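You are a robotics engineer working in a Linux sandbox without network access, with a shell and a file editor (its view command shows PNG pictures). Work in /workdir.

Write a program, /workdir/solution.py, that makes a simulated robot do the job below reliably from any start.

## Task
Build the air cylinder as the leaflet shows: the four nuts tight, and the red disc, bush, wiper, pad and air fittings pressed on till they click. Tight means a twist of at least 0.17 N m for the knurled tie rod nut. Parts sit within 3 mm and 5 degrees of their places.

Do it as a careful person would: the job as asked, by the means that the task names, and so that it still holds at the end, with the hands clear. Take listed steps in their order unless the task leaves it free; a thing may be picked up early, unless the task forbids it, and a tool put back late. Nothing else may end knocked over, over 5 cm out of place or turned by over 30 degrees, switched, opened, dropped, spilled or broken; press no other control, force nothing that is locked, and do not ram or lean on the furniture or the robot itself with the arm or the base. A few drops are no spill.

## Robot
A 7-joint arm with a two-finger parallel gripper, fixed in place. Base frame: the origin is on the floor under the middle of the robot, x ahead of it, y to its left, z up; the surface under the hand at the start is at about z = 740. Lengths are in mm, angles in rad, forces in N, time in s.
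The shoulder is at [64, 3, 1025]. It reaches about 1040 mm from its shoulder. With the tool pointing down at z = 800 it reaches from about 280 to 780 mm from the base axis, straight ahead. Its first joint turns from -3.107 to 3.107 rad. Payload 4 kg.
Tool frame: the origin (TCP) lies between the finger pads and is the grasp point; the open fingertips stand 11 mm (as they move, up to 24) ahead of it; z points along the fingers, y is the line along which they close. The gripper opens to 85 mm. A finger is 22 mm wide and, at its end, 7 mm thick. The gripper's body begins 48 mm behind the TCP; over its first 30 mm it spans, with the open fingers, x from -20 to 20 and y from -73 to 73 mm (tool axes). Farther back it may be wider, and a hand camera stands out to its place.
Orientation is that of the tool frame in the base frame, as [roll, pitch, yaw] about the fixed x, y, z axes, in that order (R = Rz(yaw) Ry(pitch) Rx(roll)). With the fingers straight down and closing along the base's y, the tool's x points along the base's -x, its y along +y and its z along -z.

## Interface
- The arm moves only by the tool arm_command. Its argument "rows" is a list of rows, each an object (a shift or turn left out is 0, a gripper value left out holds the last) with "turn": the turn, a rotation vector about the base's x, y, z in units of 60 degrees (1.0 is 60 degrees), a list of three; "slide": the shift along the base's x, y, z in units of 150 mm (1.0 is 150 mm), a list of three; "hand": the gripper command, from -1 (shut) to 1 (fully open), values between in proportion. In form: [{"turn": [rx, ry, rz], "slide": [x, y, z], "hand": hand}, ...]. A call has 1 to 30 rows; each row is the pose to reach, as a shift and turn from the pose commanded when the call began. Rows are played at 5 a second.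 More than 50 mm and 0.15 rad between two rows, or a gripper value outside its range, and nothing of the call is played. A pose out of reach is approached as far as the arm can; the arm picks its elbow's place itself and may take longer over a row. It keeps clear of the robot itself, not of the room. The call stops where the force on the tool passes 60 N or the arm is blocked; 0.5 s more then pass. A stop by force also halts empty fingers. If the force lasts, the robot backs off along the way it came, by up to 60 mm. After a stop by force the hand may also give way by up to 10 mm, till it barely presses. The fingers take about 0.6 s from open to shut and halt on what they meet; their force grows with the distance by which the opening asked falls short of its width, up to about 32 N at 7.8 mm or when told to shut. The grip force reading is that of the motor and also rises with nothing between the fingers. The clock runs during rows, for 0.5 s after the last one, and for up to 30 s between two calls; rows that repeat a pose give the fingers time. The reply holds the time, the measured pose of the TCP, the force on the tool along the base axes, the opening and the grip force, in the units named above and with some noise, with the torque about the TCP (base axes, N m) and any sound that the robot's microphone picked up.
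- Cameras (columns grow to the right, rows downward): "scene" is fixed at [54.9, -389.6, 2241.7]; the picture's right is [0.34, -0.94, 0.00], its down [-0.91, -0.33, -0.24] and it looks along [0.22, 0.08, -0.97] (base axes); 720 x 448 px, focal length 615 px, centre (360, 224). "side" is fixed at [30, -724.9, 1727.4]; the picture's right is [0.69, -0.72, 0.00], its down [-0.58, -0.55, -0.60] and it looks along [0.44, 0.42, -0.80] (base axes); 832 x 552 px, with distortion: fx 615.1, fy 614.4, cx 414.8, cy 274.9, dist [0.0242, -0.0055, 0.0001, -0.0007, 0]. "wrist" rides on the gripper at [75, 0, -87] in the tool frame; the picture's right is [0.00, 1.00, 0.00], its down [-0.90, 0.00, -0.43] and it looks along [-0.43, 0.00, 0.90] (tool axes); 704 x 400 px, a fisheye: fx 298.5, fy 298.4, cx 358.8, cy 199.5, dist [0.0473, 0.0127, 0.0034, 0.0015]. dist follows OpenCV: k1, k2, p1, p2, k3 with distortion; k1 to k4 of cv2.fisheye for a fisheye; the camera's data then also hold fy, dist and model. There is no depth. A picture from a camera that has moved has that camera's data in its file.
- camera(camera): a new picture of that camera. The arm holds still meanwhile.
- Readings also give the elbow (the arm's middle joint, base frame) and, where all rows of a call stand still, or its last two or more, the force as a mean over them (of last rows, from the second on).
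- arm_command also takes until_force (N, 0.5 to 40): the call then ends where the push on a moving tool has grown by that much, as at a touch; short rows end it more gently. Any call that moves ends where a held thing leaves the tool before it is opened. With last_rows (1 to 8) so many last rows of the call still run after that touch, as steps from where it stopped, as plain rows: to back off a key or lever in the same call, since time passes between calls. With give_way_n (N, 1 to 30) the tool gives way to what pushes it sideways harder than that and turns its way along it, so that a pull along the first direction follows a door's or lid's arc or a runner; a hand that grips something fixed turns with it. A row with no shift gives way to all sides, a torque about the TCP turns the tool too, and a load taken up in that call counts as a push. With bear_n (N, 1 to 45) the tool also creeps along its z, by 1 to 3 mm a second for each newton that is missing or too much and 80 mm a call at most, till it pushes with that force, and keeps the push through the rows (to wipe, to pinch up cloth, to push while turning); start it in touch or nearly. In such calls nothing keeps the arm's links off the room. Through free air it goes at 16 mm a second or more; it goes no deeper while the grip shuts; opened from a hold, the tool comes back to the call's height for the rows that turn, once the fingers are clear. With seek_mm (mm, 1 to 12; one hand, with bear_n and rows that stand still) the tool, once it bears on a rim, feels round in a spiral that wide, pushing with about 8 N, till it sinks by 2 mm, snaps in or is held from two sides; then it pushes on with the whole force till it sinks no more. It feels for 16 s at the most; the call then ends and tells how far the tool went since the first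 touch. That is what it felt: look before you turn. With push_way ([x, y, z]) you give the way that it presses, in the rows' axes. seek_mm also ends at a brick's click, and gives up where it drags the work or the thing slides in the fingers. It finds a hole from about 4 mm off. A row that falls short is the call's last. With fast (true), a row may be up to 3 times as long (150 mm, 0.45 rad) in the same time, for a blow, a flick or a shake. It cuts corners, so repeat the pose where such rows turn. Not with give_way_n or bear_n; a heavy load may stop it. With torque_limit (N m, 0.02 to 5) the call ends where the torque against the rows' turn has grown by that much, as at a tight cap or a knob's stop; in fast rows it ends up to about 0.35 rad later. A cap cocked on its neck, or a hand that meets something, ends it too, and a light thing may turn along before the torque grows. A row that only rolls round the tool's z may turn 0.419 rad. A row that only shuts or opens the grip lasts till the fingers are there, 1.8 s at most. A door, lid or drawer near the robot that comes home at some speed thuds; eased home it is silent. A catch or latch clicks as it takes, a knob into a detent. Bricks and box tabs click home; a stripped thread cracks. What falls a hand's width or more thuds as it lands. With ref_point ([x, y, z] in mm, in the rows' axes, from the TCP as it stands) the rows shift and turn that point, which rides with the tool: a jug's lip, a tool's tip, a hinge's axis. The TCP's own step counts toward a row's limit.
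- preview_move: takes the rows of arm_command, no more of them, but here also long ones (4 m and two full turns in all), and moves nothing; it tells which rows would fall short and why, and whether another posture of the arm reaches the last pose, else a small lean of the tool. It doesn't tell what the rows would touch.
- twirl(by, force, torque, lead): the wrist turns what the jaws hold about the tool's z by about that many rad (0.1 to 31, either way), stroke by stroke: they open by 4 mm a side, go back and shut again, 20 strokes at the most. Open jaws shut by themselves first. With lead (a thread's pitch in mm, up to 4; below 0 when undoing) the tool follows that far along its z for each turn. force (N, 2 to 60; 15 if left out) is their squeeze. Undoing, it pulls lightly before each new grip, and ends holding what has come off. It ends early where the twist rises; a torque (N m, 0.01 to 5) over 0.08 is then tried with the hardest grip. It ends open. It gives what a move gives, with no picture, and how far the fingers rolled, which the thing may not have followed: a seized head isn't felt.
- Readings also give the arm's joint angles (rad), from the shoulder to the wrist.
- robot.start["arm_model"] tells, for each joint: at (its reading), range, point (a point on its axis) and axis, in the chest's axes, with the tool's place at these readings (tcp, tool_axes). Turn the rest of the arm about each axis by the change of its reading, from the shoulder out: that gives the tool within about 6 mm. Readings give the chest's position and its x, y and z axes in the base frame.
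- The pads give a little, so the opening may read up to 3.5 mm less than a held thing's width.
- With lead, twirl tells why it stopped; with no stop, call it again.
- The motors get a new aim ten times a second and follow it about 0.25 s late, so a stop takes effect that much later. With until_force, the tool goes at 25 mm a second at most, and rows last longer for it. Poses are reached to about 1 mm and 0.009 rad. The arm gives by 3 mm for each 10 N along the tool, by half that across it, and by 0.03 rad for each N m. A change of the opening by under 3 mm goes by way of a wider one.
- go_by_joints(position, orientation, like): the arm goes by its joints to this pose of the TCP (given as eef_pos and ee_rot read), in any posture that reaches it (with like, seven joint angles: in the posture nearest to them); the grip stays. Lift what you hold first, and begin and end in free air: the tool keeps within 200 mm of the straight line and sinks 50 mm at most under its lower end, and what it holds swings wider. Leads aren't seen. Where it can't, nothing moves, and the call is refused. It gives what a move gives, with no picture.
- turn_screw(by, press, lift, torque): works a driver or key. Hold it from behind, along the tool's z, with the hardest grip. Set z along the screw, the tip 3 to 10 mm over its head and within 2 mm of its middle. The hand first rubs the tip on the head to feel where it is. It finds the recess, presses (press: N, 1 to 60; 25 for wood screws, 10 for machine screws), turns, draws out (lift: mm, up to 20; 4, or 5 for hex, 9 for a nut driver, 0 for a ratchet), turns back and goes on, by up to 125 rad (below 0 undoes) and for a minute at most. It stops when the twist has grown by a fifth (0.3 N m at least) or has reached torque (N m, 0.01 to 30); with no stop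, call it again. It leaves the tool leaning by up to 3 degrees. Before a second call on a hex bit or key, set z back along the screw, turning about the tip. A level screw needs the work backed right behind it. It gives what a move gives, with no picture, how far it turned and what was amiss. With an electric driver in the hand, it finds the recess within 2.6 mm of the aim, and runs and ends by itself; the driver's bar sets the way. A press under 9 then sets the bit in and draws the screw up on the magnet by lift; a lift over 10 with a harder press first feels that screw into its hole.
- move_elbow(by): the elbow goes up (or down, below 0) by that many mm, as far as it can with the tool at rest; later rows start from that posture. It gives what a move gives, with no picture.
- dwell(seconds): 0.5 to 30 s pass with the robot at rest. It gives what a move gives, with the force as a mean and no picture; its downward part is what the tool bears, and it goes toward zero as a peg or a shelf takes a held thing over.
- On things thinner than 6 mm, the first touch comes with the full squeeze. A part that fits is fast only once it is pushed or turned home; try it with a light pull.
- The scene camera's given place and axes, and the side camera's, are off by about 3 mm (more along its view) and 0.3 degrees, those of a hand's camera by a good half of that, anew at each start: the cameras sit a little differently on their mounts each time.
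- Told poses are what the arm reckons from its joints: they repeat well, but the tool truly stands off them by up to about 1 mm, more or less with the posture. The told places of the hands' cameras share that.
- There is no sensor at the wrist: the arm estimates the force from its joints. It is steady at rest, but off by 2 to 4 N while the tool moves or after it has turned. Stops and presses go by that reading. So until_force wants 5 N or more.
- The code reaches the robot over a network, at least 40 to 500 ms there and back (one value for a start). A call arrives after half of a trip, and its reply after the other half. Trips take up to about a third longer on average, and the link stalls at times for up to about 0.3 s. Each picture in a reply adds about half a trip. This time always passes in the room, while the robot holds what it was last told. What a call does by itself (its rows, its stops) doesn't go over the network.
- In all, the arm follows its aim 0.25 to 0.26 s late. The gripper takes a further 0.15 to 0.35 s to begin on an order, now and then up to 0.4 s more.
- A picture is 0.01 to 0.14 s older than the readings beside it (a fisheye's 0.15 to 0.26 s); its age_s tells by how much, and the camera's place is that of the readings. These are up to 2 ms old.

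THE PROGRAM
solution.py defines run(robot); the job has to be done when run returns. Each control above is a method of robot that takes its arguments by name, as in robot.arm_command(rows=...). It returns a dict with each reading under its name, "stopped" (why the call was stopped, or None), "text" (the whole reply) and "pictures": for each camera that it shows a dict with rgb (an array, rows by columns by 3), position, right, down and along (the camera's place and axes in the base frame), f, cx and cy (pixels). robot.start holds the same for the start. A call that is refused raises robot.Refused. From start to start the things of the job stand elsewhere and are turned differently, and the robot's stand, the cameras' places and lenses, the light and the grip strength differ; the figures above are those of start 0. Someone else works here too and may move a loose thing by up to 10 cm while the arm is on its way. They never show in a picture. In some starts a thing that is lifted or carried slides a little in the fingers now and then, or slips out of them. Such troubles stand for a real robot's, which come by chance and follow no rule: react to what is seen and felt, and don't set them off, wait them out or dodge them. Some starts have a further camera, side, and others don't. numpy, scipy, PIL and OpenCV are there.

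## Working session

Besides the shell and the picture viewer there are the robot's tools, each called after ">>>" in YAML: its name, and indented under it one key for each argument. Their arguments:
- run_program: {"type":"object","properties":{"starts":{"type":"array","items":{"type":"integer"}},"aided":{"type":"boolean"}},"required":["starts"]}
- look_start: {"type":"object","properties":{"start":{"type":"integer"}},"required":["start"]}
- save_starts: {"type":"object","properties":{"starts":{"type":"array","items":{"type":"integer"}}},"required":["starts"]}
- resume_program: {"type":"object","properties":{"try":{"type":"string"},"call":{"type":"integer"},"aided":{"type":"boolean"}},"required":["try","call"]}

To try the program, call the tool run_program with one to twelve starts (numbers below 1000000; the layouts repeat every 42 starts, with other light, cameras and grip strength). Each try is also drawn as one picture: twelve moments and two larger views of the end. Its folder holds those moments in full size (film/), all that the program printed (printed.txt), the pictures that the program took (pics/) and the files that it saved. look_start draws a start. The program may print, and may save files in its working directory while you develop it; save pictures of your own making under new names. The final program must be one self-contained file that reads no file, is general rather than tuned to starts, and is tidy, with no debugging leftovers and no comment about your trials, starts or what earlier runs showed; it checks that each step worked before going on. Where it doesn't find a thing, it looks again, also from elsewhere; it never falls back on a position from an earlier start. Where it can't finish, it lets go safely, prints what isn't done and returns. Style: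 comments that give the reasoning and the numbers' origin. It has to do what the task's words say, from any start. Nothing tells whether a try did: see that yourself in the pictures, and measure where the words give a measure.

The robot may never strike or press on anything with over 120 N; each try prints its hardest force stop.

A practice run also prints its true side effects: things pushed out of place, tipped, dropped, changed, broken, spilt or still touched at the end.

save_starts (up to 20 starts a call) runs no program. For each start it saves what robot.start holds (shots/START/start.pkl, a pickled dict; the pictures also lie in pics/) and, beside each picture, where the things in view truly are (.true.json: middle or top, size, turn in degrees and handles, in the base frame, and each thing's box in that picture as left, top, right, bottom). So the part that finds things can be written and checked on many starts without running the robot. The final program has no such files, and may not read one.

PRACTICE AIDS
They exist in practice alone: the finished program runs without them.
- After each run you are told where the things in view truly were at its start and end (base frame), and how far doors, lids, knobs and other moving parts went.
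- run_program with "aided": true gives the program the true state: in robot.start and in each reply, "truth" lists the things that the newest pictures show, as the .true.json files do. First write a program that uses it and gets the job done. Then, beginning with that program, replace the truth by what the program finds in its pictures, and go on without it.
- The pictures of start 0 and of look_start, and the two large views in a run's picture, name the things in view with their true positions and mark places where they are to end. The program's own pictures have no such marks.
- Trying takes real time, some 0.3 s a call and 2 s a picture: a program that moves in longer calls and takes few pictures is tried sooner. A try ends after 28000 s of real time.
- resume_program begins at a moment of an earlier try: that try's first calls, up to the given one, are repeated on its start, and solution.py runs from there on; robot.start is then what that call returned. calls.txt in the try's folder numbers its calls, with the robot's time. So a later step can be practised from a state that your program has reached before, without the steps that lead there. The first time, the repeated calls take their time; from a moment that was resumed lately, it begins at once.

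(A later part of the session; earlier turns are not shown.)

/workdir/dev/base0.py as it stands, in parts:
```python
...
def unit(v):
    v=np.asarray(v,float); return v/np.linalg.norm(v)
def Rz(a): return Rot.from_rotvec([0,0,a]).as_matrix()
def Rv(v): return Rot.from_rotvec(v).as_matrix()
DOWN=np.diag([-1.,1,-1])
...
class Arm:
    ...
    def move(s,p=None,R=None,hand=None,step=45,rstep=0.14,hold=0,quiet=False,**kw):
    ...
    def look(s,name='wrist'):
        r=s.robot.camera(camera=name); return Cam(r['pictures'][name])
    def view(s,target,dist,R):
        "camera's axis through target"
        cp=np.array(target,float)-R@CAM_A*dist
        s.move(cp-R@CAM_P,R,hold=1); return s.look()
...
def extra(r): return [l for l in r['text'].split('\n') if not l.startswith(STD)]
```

```bash
cd /workdir; ls runs/003_start0 runs/003_start0/pics | head -40; head -c 600 runs/003_start0/calls.txt; cat > dev/mont.py <<'E'
import sys,glob
from PIL import Image, ImageDraw
def mont(files,cols,out='/tmp/a.png',crop=None,scale=1):
    ims=[Image.open(f).convert('RGB') if isinstance(f,str) else Image.fromarray(f) for f in files]
    if crop: ims=[m.crop(crop) for m in ims]
    ims=[m.resize((int(m.width*scale),int(m.height*scale)),Image.LANCZOS) for m in ims]
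    w=max(m.width for m in ims);h=max(m.height for m in ims)
    W=Image.new('RGB',(w*cols,h*((len(ims)+cols-1)//cols)))
    for i,m in enumerate(ims):
        if isinstance(files[i],str): ImageDraw.Draw(m).text((2,2),files[i].split('/')[-1][:-4],fill=(255,255,0))
        W.paste(m,(i%cols*w,i//cols*h))
    W.save(out)
if __name__=='__main__':
    cols=int(sys.argv[1]); scale=float(sys.argv[2]); crop=None if sys.argv[3]=='-' else tuple(map(int,sys.argv[3].split(',')))
    mont(sys.argv[4:],cols,crop=crop,scale=scale)
E
python3 dev/mont.py 3 0.9 - runs/003_start0/pics/*wrist.png
```

```text
runs/003_start0:
calls.txt
film
film.png
pics
printed.txt
solution.py

runs/003_start0/pics:
000_scene.json
000_scene.png
000_side.json
000_side.png
000_wrist.json
000_wrist.png
002_wrist.json
002_wrist.png
004_wrist.json
004_wrist.png
007_wrist.json
007_wrist.png
009_wrist.json
009_wrist.png
011_wrist.json
011_wrist.png
013_wrist.json
013_wrist.png
016_wrist.json
016_wrist.png
018_wrist.json
018_wrist.png
020_wrist.json
020_wrist.png
022_wrist.json
022_wrist.png
025_wrist.json
025_wrist.png
027_wrist.json
027_wrist.png
029_scene.json
1 2.2 s arm_command
2 2.2 s camera
3 3.6 s arm_command
4 3.7 s camera
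5 5.1 s arm_command
6 5.1 s camera
7 6.6 s arm_command
8 6.7 s camera
9 7.9 s arm_command
10 7.9 s camera
11 9.3 s arm_command
12 9.4 s camera
13 10.7 s arm_command
14 10.8 s camera
15 12.2 s arm_command
16 12.2 s camera
17 13.4 s arm_command
18 13.5 s camera
19 15.0 s arm_command
20 15.1 s camera
21 16.6 s arm_command
22 16.7 s camera
23 18.2 s arm_command
24 18.3 s camera
25 20.5 s arm_command
26 20.5 s camera
27 20.6 s camera
```

View /tmp/a.png

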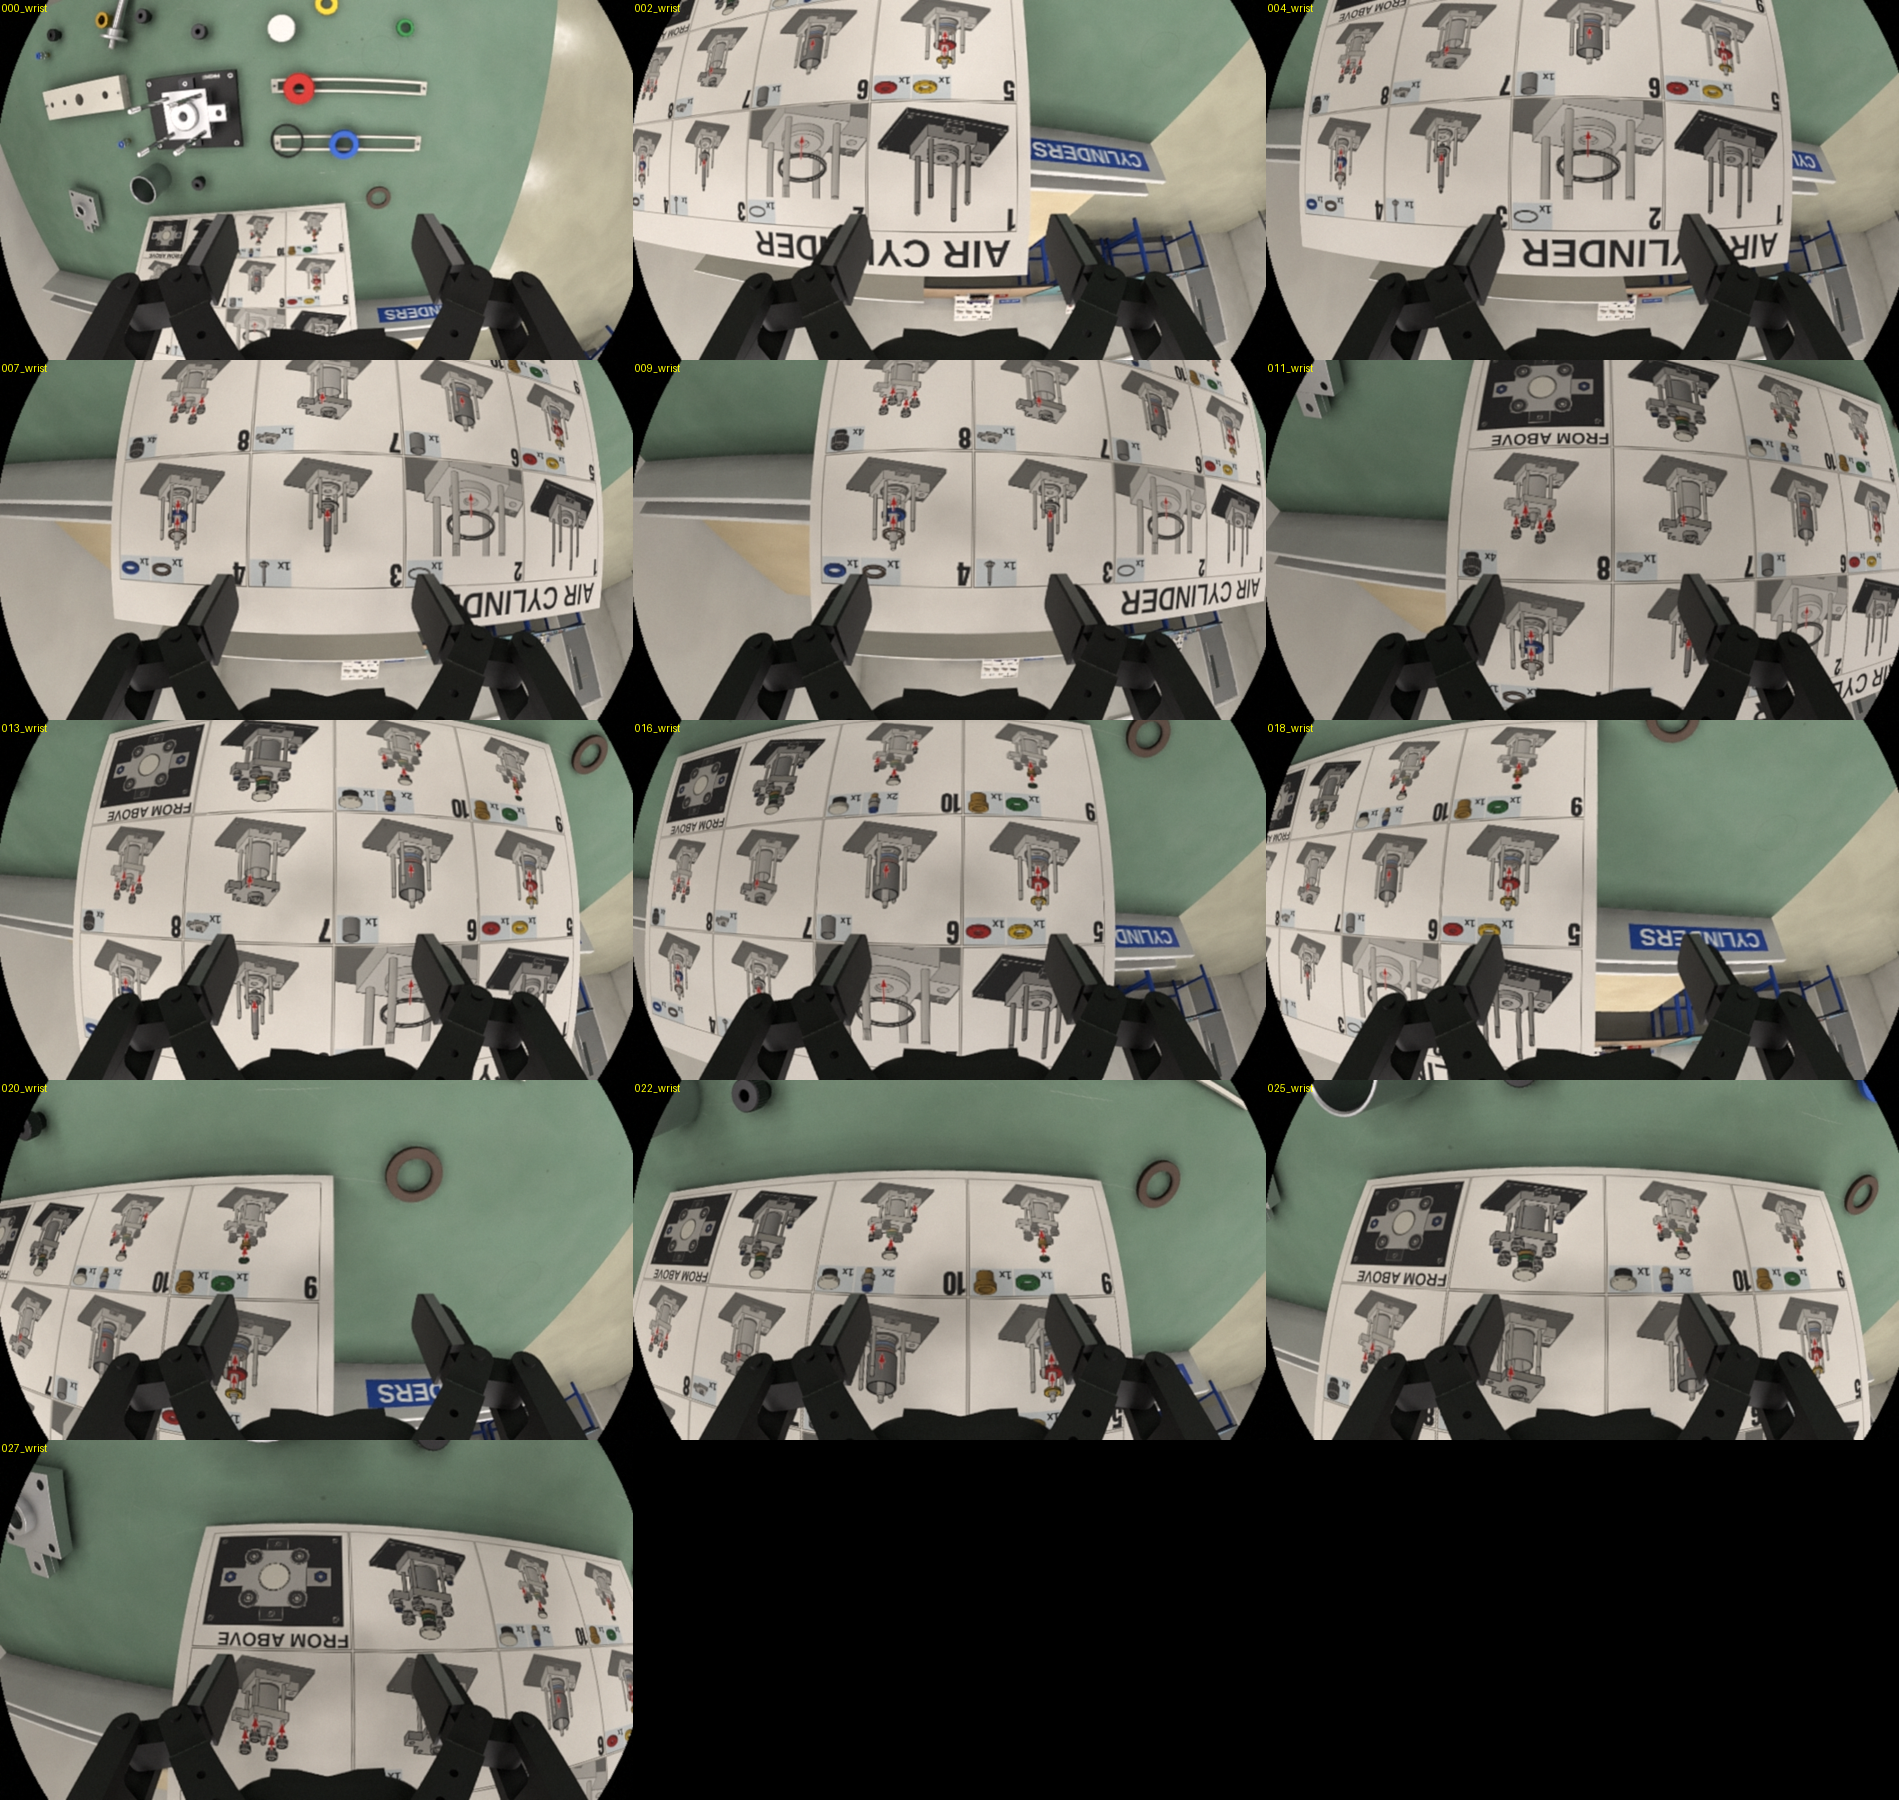

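```bash
cd /workdir; python3 -c "
from PIL import Image
P='runs/003_start0/pics/%03d_wrist.png'
C=[(2,350,180),(4,358,180),(7,363,178),(9,290,178),(18,270,178),(16,282,178),(13,290,178),(11,305,172),(20,272,175),(22,298,175),(27,465,165),(27,305,165)]
W=Image.new('RGB',(4*495,3*450))
for i,(n,x,y) in enumerate(C):
    W.paste(Image.open(P%n).crop((x-82,y-75,x+83,y+75)).rotate(180).resize((495,450),Image.BICUBIC),(i%4*495,i//4*450))
W.save('/tmp/a.png')
"
```

```text
(no output)
```

View /tmp/a.png

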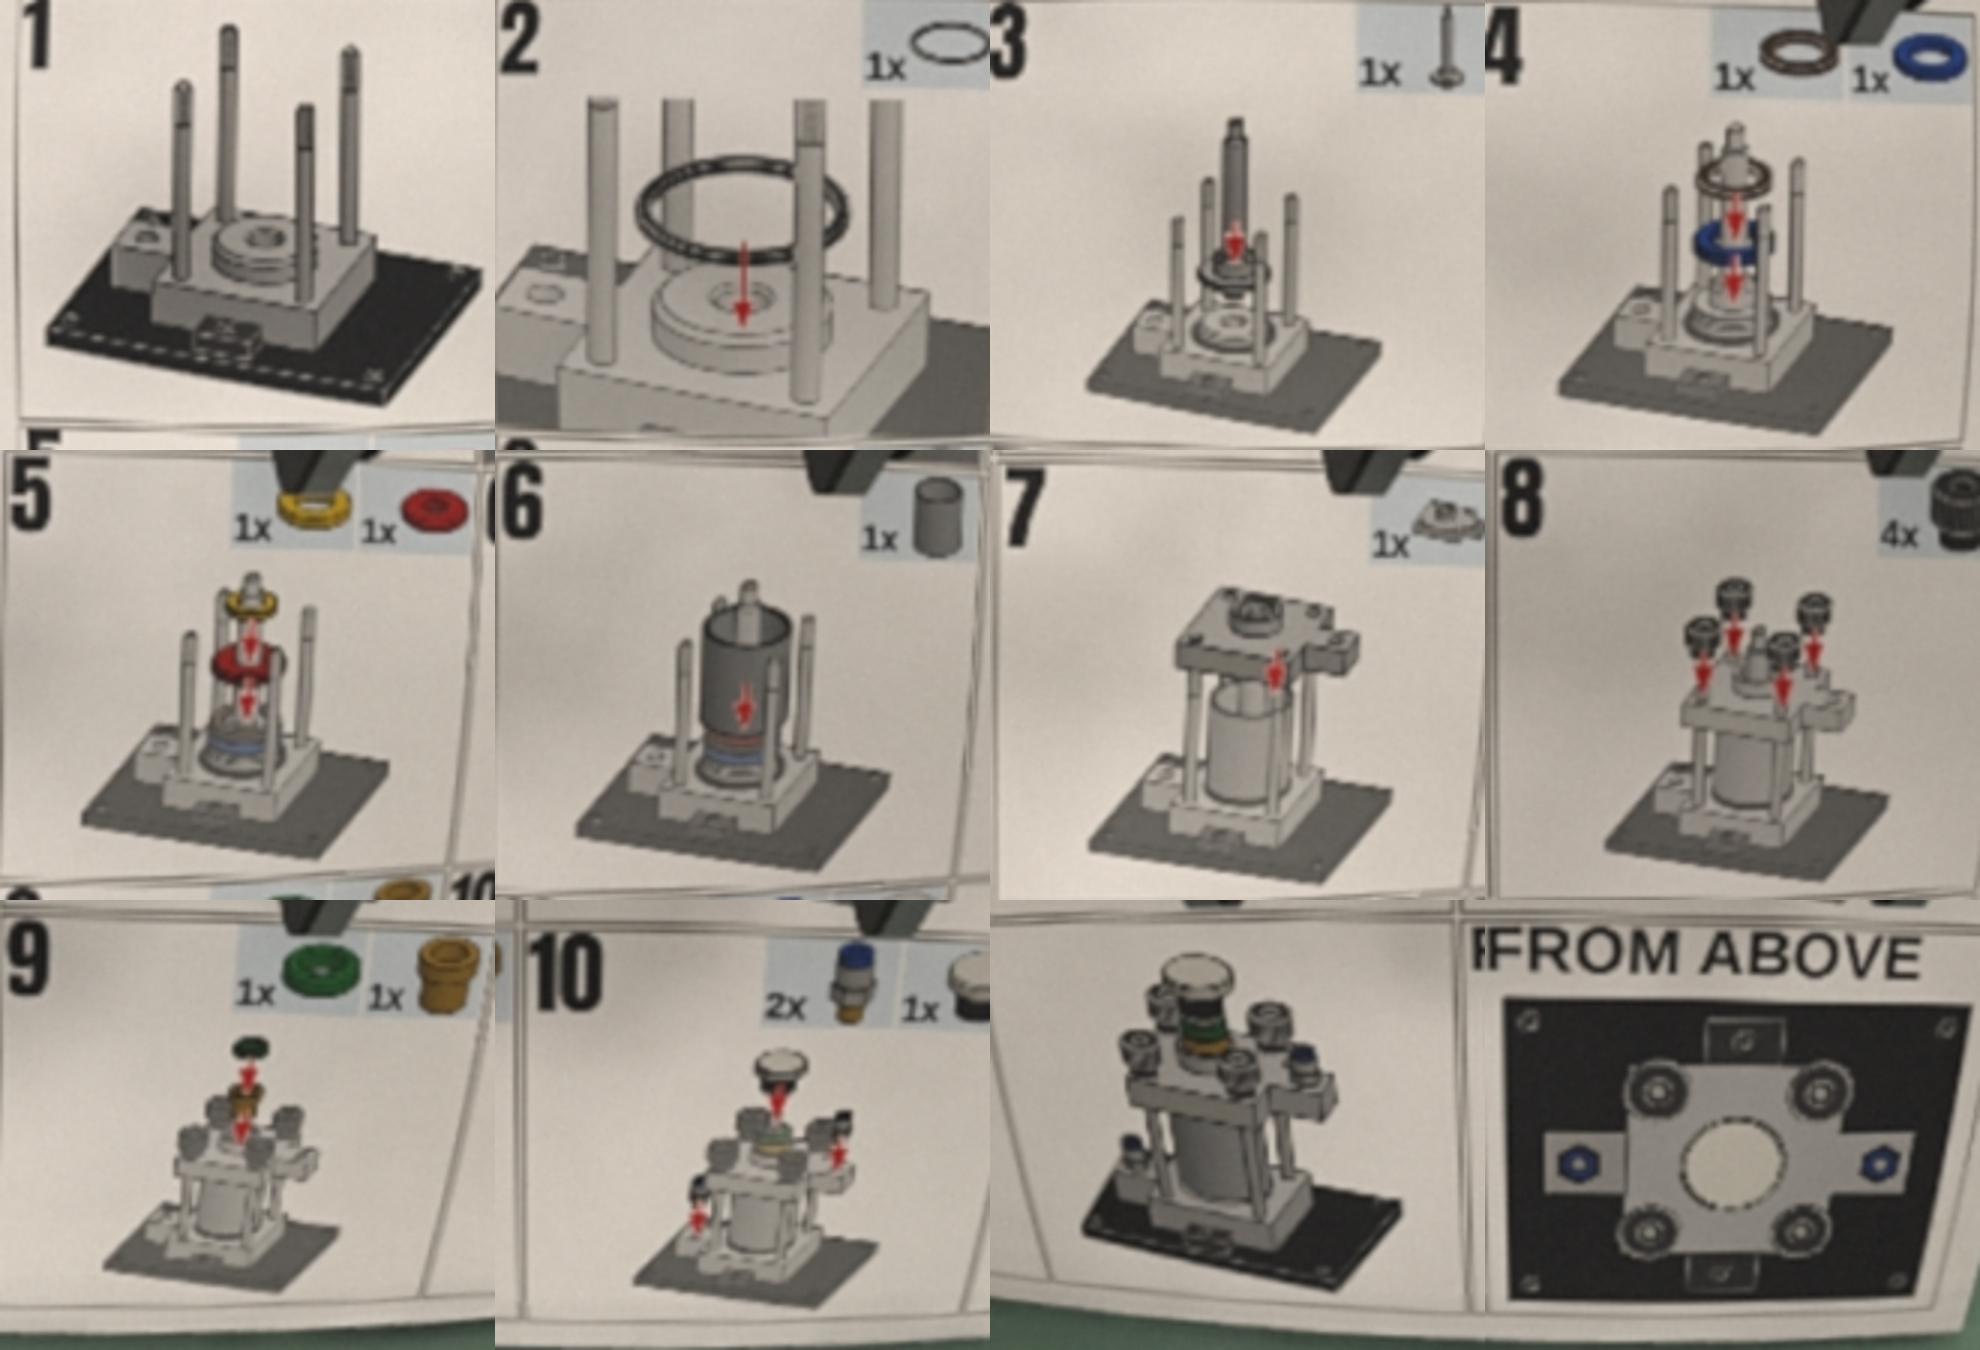

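```bash
cd /workdir/dev
cat > kin0.py <<'E'
from base0 import *
class Kin:
    def __init__(s,st):
        m=st['arm_model']; C=np.array(st['chest axes']).T; o=np.array(st['chest position'])
        s.q0=np.array(m['at']); s.lim=np.array(m['range'])
        s.pt=np.array(m['point'])@C.T+o; s.ax=np.array([unit(C@a) for a in m['axis']])
        s.tcp=C@m['tcp']+o; s.R0=C@np.array(m['tool_axes']).T
    def fk(s,q):
        R=np.eye(3);t=np.zeros(3);P=[];A=[]
        for i in range(7):
            P.append(R@s.pt[i]+t);A.append(R@s.ax[i])
            Ri=cv2.Rodrigues(s.ax[i]*(q[i]-s.q0[i]))[0]
            t=t+R@(s.pt[i]-Ri@s.pt[i]);R=R@Ri
        return R@s.tcp+t,R@s.R0,np.array(P),np.array(A)
    def ik(s,p,R,q,n=100):
        q=np.array(q,float)
        for _ in range(n):
            x,Rx,P,A=s.fk(q)
            e=np.r_[(p-x)/300,Rot.from_matrix(R@Rx.T).as_rotvec()]
            if np.linalg.norm(e)<1e-4: return q
            J=np.vstack([np.cross(A,x-P).T/300,A.T])
            d=J.T@np.linalg.solve(J@J.T+1e-3*np.eye(6),e)
            q=np.clip(q+d*min(1,0.3/np.abs(d).max()),s.lim[:,0],s.lim[:,1])
        return None
if __name__=='__main__':
    np.set_printoptions(precision=2,suppress=True,linewidth=150)
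    for s in range(0,8):
        st=pickle.load(open(f'../shots/{s}/start.pkl','rb')); k=Kin(st); print(k.q0, k.fk(np.zeros(7))[0])
    x,R,P,A=k.fk(np.zeros(7)); print(x,R,P,A,sep='\n')
    x,R,P,A=k.fk([0,-0.7,0,1.57,0,0.7,0]); print(x,R)
    for r in (200,250,300,400,500,700,800,850,900,930,960):
        print(r,k.ik(np.array([r,0,755.]),DOWN,[0,-0.7,0,1.57,0,0.7,0]),k.ik(np.array([r,0,950.]),DOWN,[0,-0.7,0,1.57,0,0.7,0]))
E
python3 kin0.py
```

```text
[ 2.26 -0.69  1.45  1.53  0.69  1.68  2.39] [  60.12    1.38 2069.35]
[-0.    0.4  -0.65  1.39  0.24  1.43  2.5 ] [  59.94    1.31 2069.49]
[ 1.33  0.1  -0.    1.45  0.    1.58  1.81] [  60.12    1.33 2069.56]
[-1.04  0.07 -0.    1.53  0.    1.55 -2.1 ] [  59.91    1.45 2069.63]
[ 0.95  0.06 -0.    1.53  0.    1.55  2.19] [  60.11    1.37 2069.6 ]
[-0.87  0.26 -0.01  1.44  0.    1.45 -2.27] [  59.81    1.5  2069.61]
[-0.11  0.31 -0.76  1.49  0.21  1.43  2.48] [  59.8     1.32 2069.49]
[-0.06  0.22 -0.71  1.48  0.14  1.49  2.49] [  60.1     1.57 2069.35]
[  60.1     1.57 2069.35]
[[-1. -0.  0.]
 [ 0. -1. -0.]
 [ 0. -0.  1.]]
[[  59.9     0.2   896.3 ]
 [  59.91   -5.21 1024.7 ]
 [  59.9   -11.59 1235.12]
 [  59.93   -5.17 1445.45]
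 [  59.98    1.18 1653.96]
 [  59.99    1.3  1759.85]
 [  60.04    1.56 1927.25]]
[[ 0.  0.  1.]
 [ 0.  1.  0.]
 [-0.  0. -1.]
 [ 0.  1. -0.]
 [-0. -0. -1.]
 [ 0.  1. -0.]
 [-0.  0. -1.]]
[ 338.71    1.55 1549.34] [[-0. -0.  1.]
 [-0. -1. -0.]
 [ 1. -0.  0.]]
200 None [-1.96 -0.92 -0.68  2.42 -0.52  1.52 -1.61]
250 None [-2.05 -0.96 -0.85  2.32 -0.66  1.58 -1.67]
300 [-2.32 -1.33 -1.5   2.5  -1.37  1.42 -1.47] [-2.12 -0.99 -0.99  2.21 -0.77  1.61 -1.76]
400 [-2.34 -1.31 -1.61  2.19 -1.38  1.38 -1.78] [-2.25 -1.03 -1.21  1.95 -0.93  1.66 -1.95]
500 [-2.43 -1.3  -1.7   1.86 -1.34  1.38 -2.03] [-2.4  -1.06 -1.39  1.65 -1.04  1.69 -2.16]
700 [-2.75 -1.38 -1.8   1.01 -1.28  1.48 -2.56] [-2.83 -1.14 -1.7   0.75 -1.18  1.8  -2.69]
800 None None
850 None None
900 None None
930 None None
960 None None
```

View /workdir/runs/003_start0/film.png

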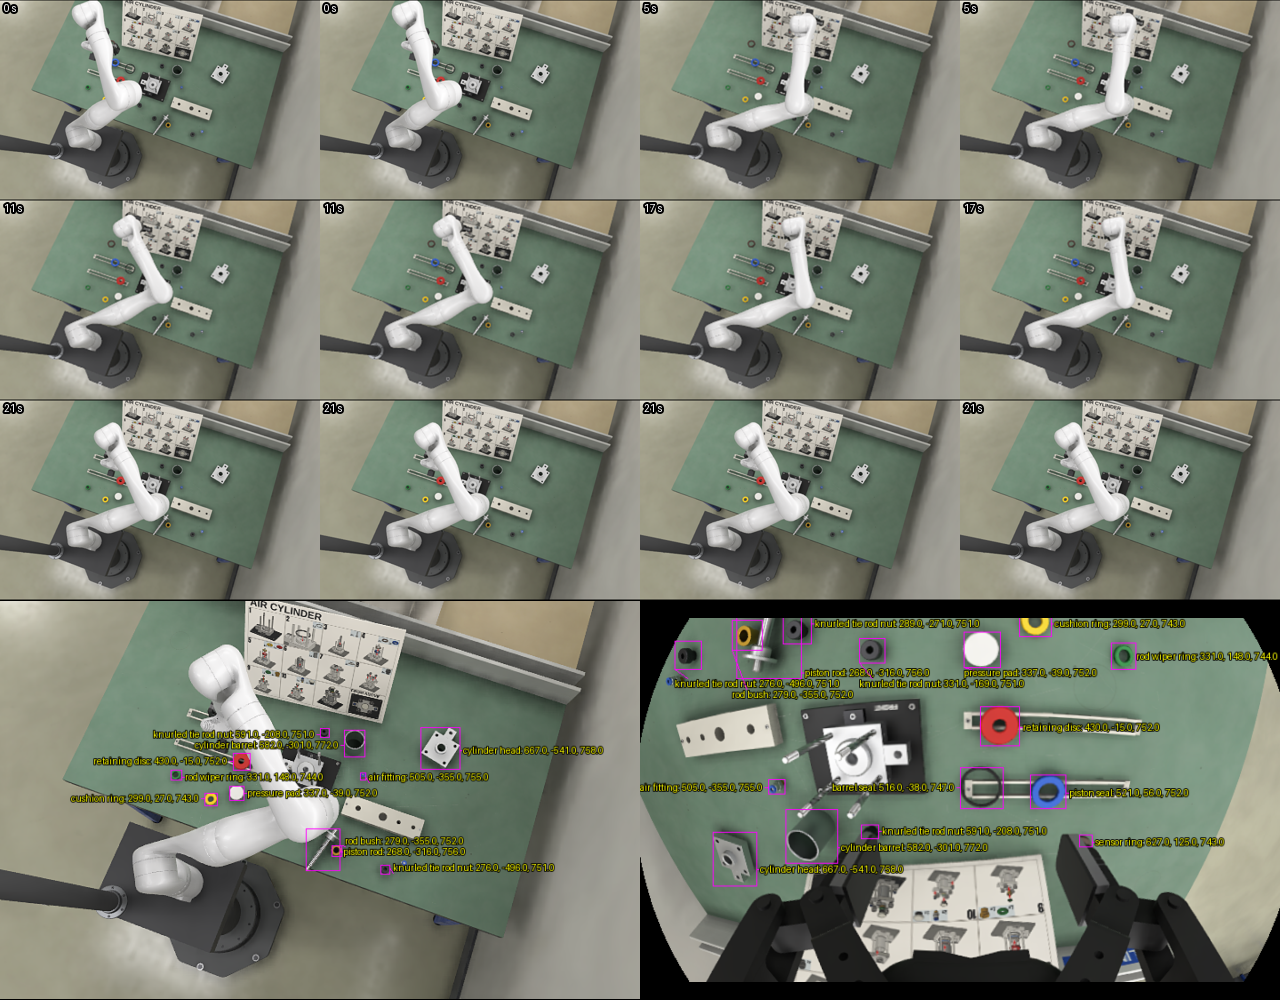

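```bash
cd /workdir; ls runs/003_start0/film; head -c 500 runs/003_start0/printed.txt; python3 -c "
from PIL import Image;import glob
print([Image.open(f).size for f in glob.glob('runs/003_start0/film/*.*g')])"; pip list 2>/dev/null | head -40; which gcc g++ cc
```

```text
00_0s.png
01_0s.png
02_5s.png
03_5s.png
04_11s.png
05_11s.png
06_17s.png
07_17s.png
08_21s.png
09_21s.png
10_21s.png
11_21s.png
[{'name': 'barrel seal', 'centre': [516.0, -38.0, 747.0], 'size': [58.0, 58.0, 4.0], 'yaw': -99.0, 'tilt': 11, 'foot_top_z': [738.0, 757.0]}, {'name': 'piston rod', 'centre': [268.0, -316.0, 756.0], 'size': [49.0, 49.0, 137.0], 'yaw': 75.0, 'tilt': 99, 'foot_top_z': [717.0, 795.0]}, {'name': 'piston seal', 'centre': [521.0, 56.0, 752.0], 'size': [49.0, 49.0, 8.0], 'yaw': -94.0, 'tilt': 0, 'foot_top_z': [748.0, 756.0]}, {'name': 'sensor ring', 'centre': [627.0, 125.0, 743.0], 'size': [46.0, 46.0,[(640, 400), (640, 400), (640, 400), (640, 400), (640, 400), (640, 400), (640, 400), (640, 400), (640, 400), (640, 400), (640, 400), (640, 400)]which: no gcc in (/usr/local/sbin:/usr/local/bin:/usr/sbin:/usr/bin:/sbin:/bin)
which: no g++ in (/usr/local/sbin:/usr/local/bin:/usr/sbin:/usr/bin:/sbin:/bin)
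which: no cc in (/usr/local/sbin:/usr/local/bin:/usr/sbin:/usr/bin:/sbin:/bin)
```

```bash
cd /workdir/dev; python3 - <<'E'
s=open('kin0.py').read().split("if __name__")[0].replace("from base0 import *\n","")
s+='''
    def natural(s,p,R):
        w=p-R[:,2]*309.5-s.pt[1]*[0,0,1]-s.pt[0]*[1,1,0]
        a,b=420.8,314.4; d=np.linalg.norm(w)
        if d>a+b-2: return None
        q1=np.arctan2(w[1],w[0]); q4=np.arccos((d*d-a*a-b*b)/(2*a*b))
        q2=np.arctan2(np.hypot(w[0],w[1]),w[2])-np.arctan2(b*np.sin(q4),a+b*np.cos(q4))
        M=(Rz(q1)@Rv([0,q2+q4,0])).T@R@np.diag([-1,-1,1.])
        e=Rot.from_matrix(M).as_euler('ZYZ')
        return np.array([q1,q2,0,q4,-e[0],e[1],-e[2]])
def tool(psi): return Rz(psi)@np.diag([1.,-1,-1])
def joints(a,k,p,R):
    q=k.natural(np.array(p,float),R)
    a.last=r=a.robot.go_by_joints(position=list(map(float,p)),orientation=Rot.from_matrix(R).as_euler('xyz').tolist(),like=q.tolist())
    a.p=np.array(p,float);a.R=R
    print('joints',np.round(p,1),q.round(2),r['joint angles'],r['eef_pos'],r['stopped'],r['time_s'],extra(r))
_log=open('log.txt','w')
import builtins
def print(*a): builtins.print(*a,file=_log,flush=True)
'''
open('base1.py','w').write(open('base0.py').read()+s)
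E
cat > e2.py <<'E'
def run(robot):
    a=Arm(robot); k=Kin(robot.start)
    joints(a,k,[450,-100,1050],tool(0))
    F=np.array([461,-198,790.])
    for psi in (0,-1.57,-2.9,0,1.57,2.4,0.78):
        a.move([461,-198,915],tool(psi),hold=2); a.look()
    # level views of fixture
    for psi in (1.57,-1.57):
        a.move([461,-198,1000],tool(psi))
        R=tool(psi)@Rv([0,-0.7,0])
        a.view([461,-198,830],230,R)
        a.look('side')
        a.move([461,-198,1000],tool(psi))
    a.move([461,-198,1000],tool(0))
    a.view([461,-198,780],250,tool(0)@Rv([0,0.445,0]))
    for t in robot.start['truth']:
        c=np.array(t['centre'])
        if t['name'].startswith('knurl') and c[1]>-400: continue
        psi=1.57 if c[1]>-200 else -1.57
        if c[0]<300: psi=0
        a.move([a.p[0],a.p[1],950])
        a.move([c[0],c[1],950],tool(psi))
        a.move([c[0],c[1],max(t['foot_top_z'][1],790 if 'bush' in t['name'] else 0)+20],hold=2); print(t['name']);a.look()
        if t['name'] in('knurled tie rod nut','air fitting','pressure pad','rod bush','cylinder head'):
            a.move(a.p+[0,0,15],tool(psi)@Rv([0,-0.55,0]),hold=2);a.look()
            a.move(None,tool(psi))
E
cat base1.py e2.py > ../solution.py
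```

```text
(no output)
```

>>> run_program:
  starts: [0]
  aided: true

```text
start 0: the program ran to its end; ended at 155 s after 95 calls; force stops 0; side effects: none; picture: runs/004_start0/film.png
truly, at the start (base frame, mm): barrel seal middle [516.0, -38.0, 747.0], turned -99.0 degrees; piston rod middle [268.0, -316.0, 756.0], turned 75.0 degrees; piston seal middle [521.0, 56.0, 752.0], turned -94.0 degrees; sensor ring middle [627.0, 125.0, 743.0], turned -98.0 degrees; cushion ring middle [299.0, 27.0, 743.0], turned -77.0 degrees; cylinder barrel middle [582.0, -301.0, 772.0], turned 68.0 degrees; cylinder head middle [667.0, -541.0, 758.0], turned -14.0 degrees; retaining disc middle [430.0, -15.0, 752.0], turned -93.0 degrees; knurled tie rod nut middle [289.0, -271.0, 751.0], turned 58.0 degrees; knurled tie rod nut middle [591.0, -208.0, 751.0], turned -5.0 degrees; knurled tie rod nut middle [331.0, -169.0, 751.0], turned 103.0 degrees; knurled tie rod nut middle [276.0, -496.0, 751.0], turned -140.0 degrees; rod bush middle [279.0, -355.0, 752.0], turned -71.0 degrees; rod wiper ring middle [331.0, 148.0, 744.0], turned -101.0 degrees; pressure pad middle [337.0, -39.0, 752.0], turned -15.0 degrees; air fitting middle [505.0, -355.0, 755.0], turned -68.0 degrees
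truly, at the end (base frame, mm): barrel seal middle [516.0, -38.0, 747.0], turned -99.0 degrees; piston rod middle [268.0, -316.0, 756.0], turned 75.0 degrees; piston seal middle [521.0, 56.0, 752.0], turned -94.0 degrees; sensor ring middle [627.0, 125.0, 743.0], turned -98.0 degrees; cushion ring middle [299.0, 27.0, 743.0], turned -77.0 degrees; cylinder barrel middle [582.0, -301.0, 772.0], turned 68.0 degrees; cylinder head middle [667.0, -541.0, 758.0], turned -14.0 degrees; retaining disc middle [430.0, -15.0, 752.0], turned -93.0 degrees; knurled tie rod nut middle [289.0, -271.0, 751.0], turned 58.0 degrees; knurled tie rod nut middle [591.0, -208.0, 751.0], turned -5.0 degrees; knurled tie rod nut middle [331.0, -169.0, 751.0], turned 103.0 degrees; knurled tie rod nut middle [276.0, -496.0, 751.0], turned -140.0 degrees; rod bush middle [279.0, -355.0, 752.0], turned -71.0 degrees; rod wiper ring middle [331.0, 148.0, 744.0], turned -101.0 degrees; pressure pad middle [337.0, -39.0, 752.0], turned -15.0 degrees; air fitting middle [505.0, -355.0, 755.0], turned -68.0 degrees
```

```bash
cd /workdir; ls runs/004_start0; head -12 runs/004_start0/log.txt | cut -c1-250; grep -c reach runs/004_start0/log.txt; grep reach runs/004_start0/log.txt | cut -c1-350; ls runs/004_start0/pics/*png | xargs -n1 basename | tr '\n' ' '; python3 dev/mont.py 3 0.95 - $(ls runs/004_start0/pics/*wrist.png | sed -n '2,4p;6p;9,11p')
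```

```text
calls.txt
film
film.png
log.txt
pics
printed.txt
solution.py
joints [ 450 -100 1050] [-0.25  0.23  0.    1.58 -0.    1.33  0.25] [-0.213, 0.232, 0.054, 1.578, -0.014, 1.332, 0.272] [449.9, -100.4, 1050.2] None 7.1 []
move [ 461. -198.  915.] {} -> [460.5, -198.1, 915.4] [-3.14, 0.0, 0.003] F [-1.6, -0.8, 3.7] T [0.19, -0.77, -0.2] o 85.0 0.1 None 8.9 ['mean force: [-1.86, -1.34, 2.47]', "joints allow a turn about the tool's z of: [4.538, -3.665]"]
move [ 461. -198.  915.] {} -> [460.9, -197.7, 914.9] [-3.138, 0.004, -1.571] F [-1.7, -0.9, 2.3] T [0.16, -0.66, -0.17] o 85.0 0.0 None 12.3 ['mean force: [-2.11, -1.1, 2.03]', "joints allow a turn about the tool's z of: [2.967, -5.236]"]
move [ 461. -198.  915.] {} -> [461.0, -197.6, 914.8] [3.136, 0.002, -2.902] F [0.3, -1.1, -0.5] T [0.18, 0.07, -0.07] o 85.0 0.0 None 15.4 ['mean force: [0.07, -1.09, -0.15]', "joints allow a turn about the tool's z of: [1.571, -6.283]"]
move [ 461. -198.  915.] {} -> [460.7, -198.2, 914.8] [3.14, 0.002, -0.002] F [-2.8, -0.6, 2.6] T [0.28, -0.95, -0.3] o 85.0 0.0 None 20.6 ['mean force: [-2.56, -1.02, 2.65]', "joints allow a turn about the tool's z of: [4.538, -3.665]"]
move [ 461. -198.  915.] {} -> [460.7, -197.8, 915.3] [3.14, 0.003, 1.567] F [-1.8, -2.2, 1.9] T [0.49, -0.59, -0.07] o 85.0 0.1 None 24.0 ['mean force: [-2.03, -1.67, 1.73]', "joints allow a turn about the tool's z of: [6.109, -2.094]"]
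move [ 461. -198.  915.] {} -> [460.9, -198.0, 914.9] [3.138, -0.002, 2.398] F [-1.4, -1.1, -0.3] T [0.18, -0.33, -0.01] o 85.0 0.1 None 26.3 ['mean force: [-0.84, -1.05, 0.63]', "joints allow a turn about the tool's z of: [6.283, -1.222]"]
move [ 461. -198.  915.] {} -> [460.8, -198.5, 915.1] [-3.14, -0.004, 0.784] F [-2.2, -2.3, 2.6] T [0.42, -0.77, -0.16] o 85.0 0.1 None 29.7 ['mean force: [-2.34, -1.43, 3.08]', "joints allow a turn about the tool's z of: [5.236, -2.793]"]
move [ 461. -198. 1000.] {} -> [460.8, -198.3, 999.8] [-3.14, 0.002, 1.571] F [-1.9, -1.1, 2.1] T [0.19, -0.66, -0.21] o 85.0 0.0 None 31.7 ["joints allow a turn about the tool's z of: [6.109, -2.094]"]
move [ 461.1 -101.9  906.6] {} -> [461.5, -101.2, 907.3] [3.14, 0.701, 1.568] F [-0.5, -2.0, 1.3] T [0.33, -0.49, -0.07] o 85.0 0.1 None 33.6 ["joints allow a turn about the tool's z of: [5.76, -2.443]"]
move [ 461. -198. 1000.] {} -> [461.2, -198.3, 1000.8] [3.138, -0.002, 1.572] F [-2.5, -0.8, 2.0] T [0.18, -0.64, -0.21] o 85.0 0.1 None 35.6 ["joints allow a turn about the tool's z of: [6.109, -2.094]"]
move [ 461. -198. 1000.] {} -> [460.6, -197.9, 1000.0] [3.14, 0.0, -1.575] F [-2.5, 0.1, 2.8] T [0.11, -0.8, -0.1] o 85.0 0.1 None 40.8 ["joints allow a turn about the tool's z of: [2.967, -5.236]"]
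2
move [ 667. -541.  950.] {} -> [621.7, -414.4, 949.0] [-3.14, -0.003, -1.571] F [-1.8, -2.2, 1.8] T [0.37, -0.61, -0.09] o 85.0 0.0 None 90.1 ['out of reach, approached as far as the arm can: row 3 (row 3: joint 4 at its end (1 is at the shoulder); short by 8.0 mm and 0.0 rad)', "joints allow a turn about the tool's z of: [2.094, -3.84]"]
move [ 667. -541.  811.] {} -> [620.8, -413.9, 801.1] [-3.136, 0.183, -1.576] F [-0.9, -1.9, 1.5] T [0.38, -0.49, -0.25] o 85.0 0.0 None 93.7 ['out of reach, approached as far as the arm can: row 2 (row 2: joint 4 at its end (1 is at the shoulder); short by 3.0 mm and 0.087 rad)', "joints allow a turn about the tool's z of: [2.094, -3.84]"]
000_scene.png 000_side.png 000_wrist.png 004_wrist.png 007_wrist.png 009_wrist.png 012_wrist.png 014_wrist.png 017_wrist.png 019_wrist.png 023_wrist.png 024_side.png 029_wrist.png 030_side.png 035_wrist.png 040_wrist.png 045_wrist.png 050_wrist.png 055_wrist.png 060_wrist.png 065_wrist.png 070_wrist.png 072_wrist.png 078_wrist.png 083_wrist.png 085_wrist.png 091_wrist.png 093_wrist.png 100_wrist.png 105_wrist.png 107_wrist.png 113_wrist.png 115_wrist.png 
```

View /tmp/a.png

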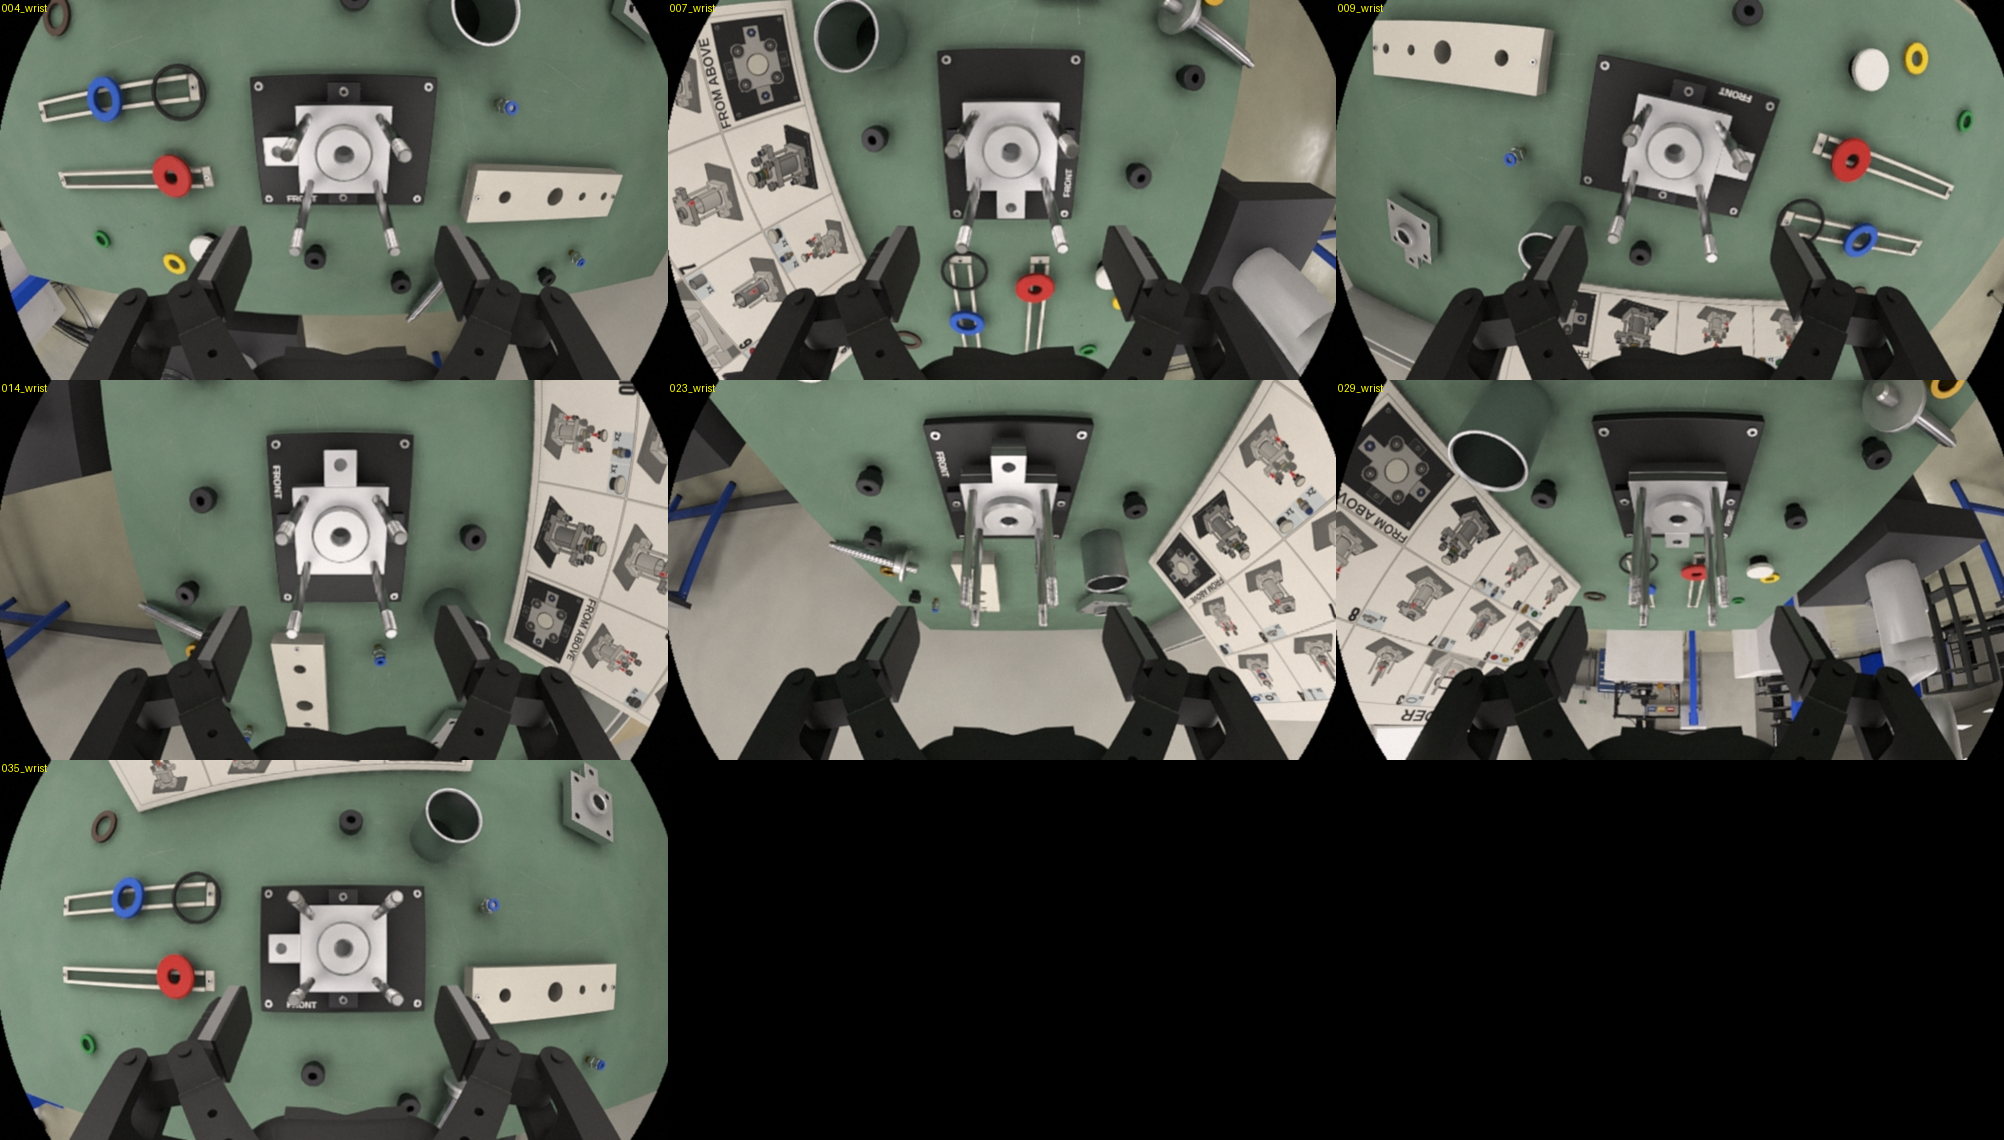

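```bash
cd /workdir; P=runs/004_start0/pics; python3 dev/mont.py 5 1.8 250,80,470,300 $(for n in 040 045 050 055 060 065 078 083 085 091 093 100 105 107 113 115; do echo $P/${n}_wrist.png; done)
```

```text
(no output)
```

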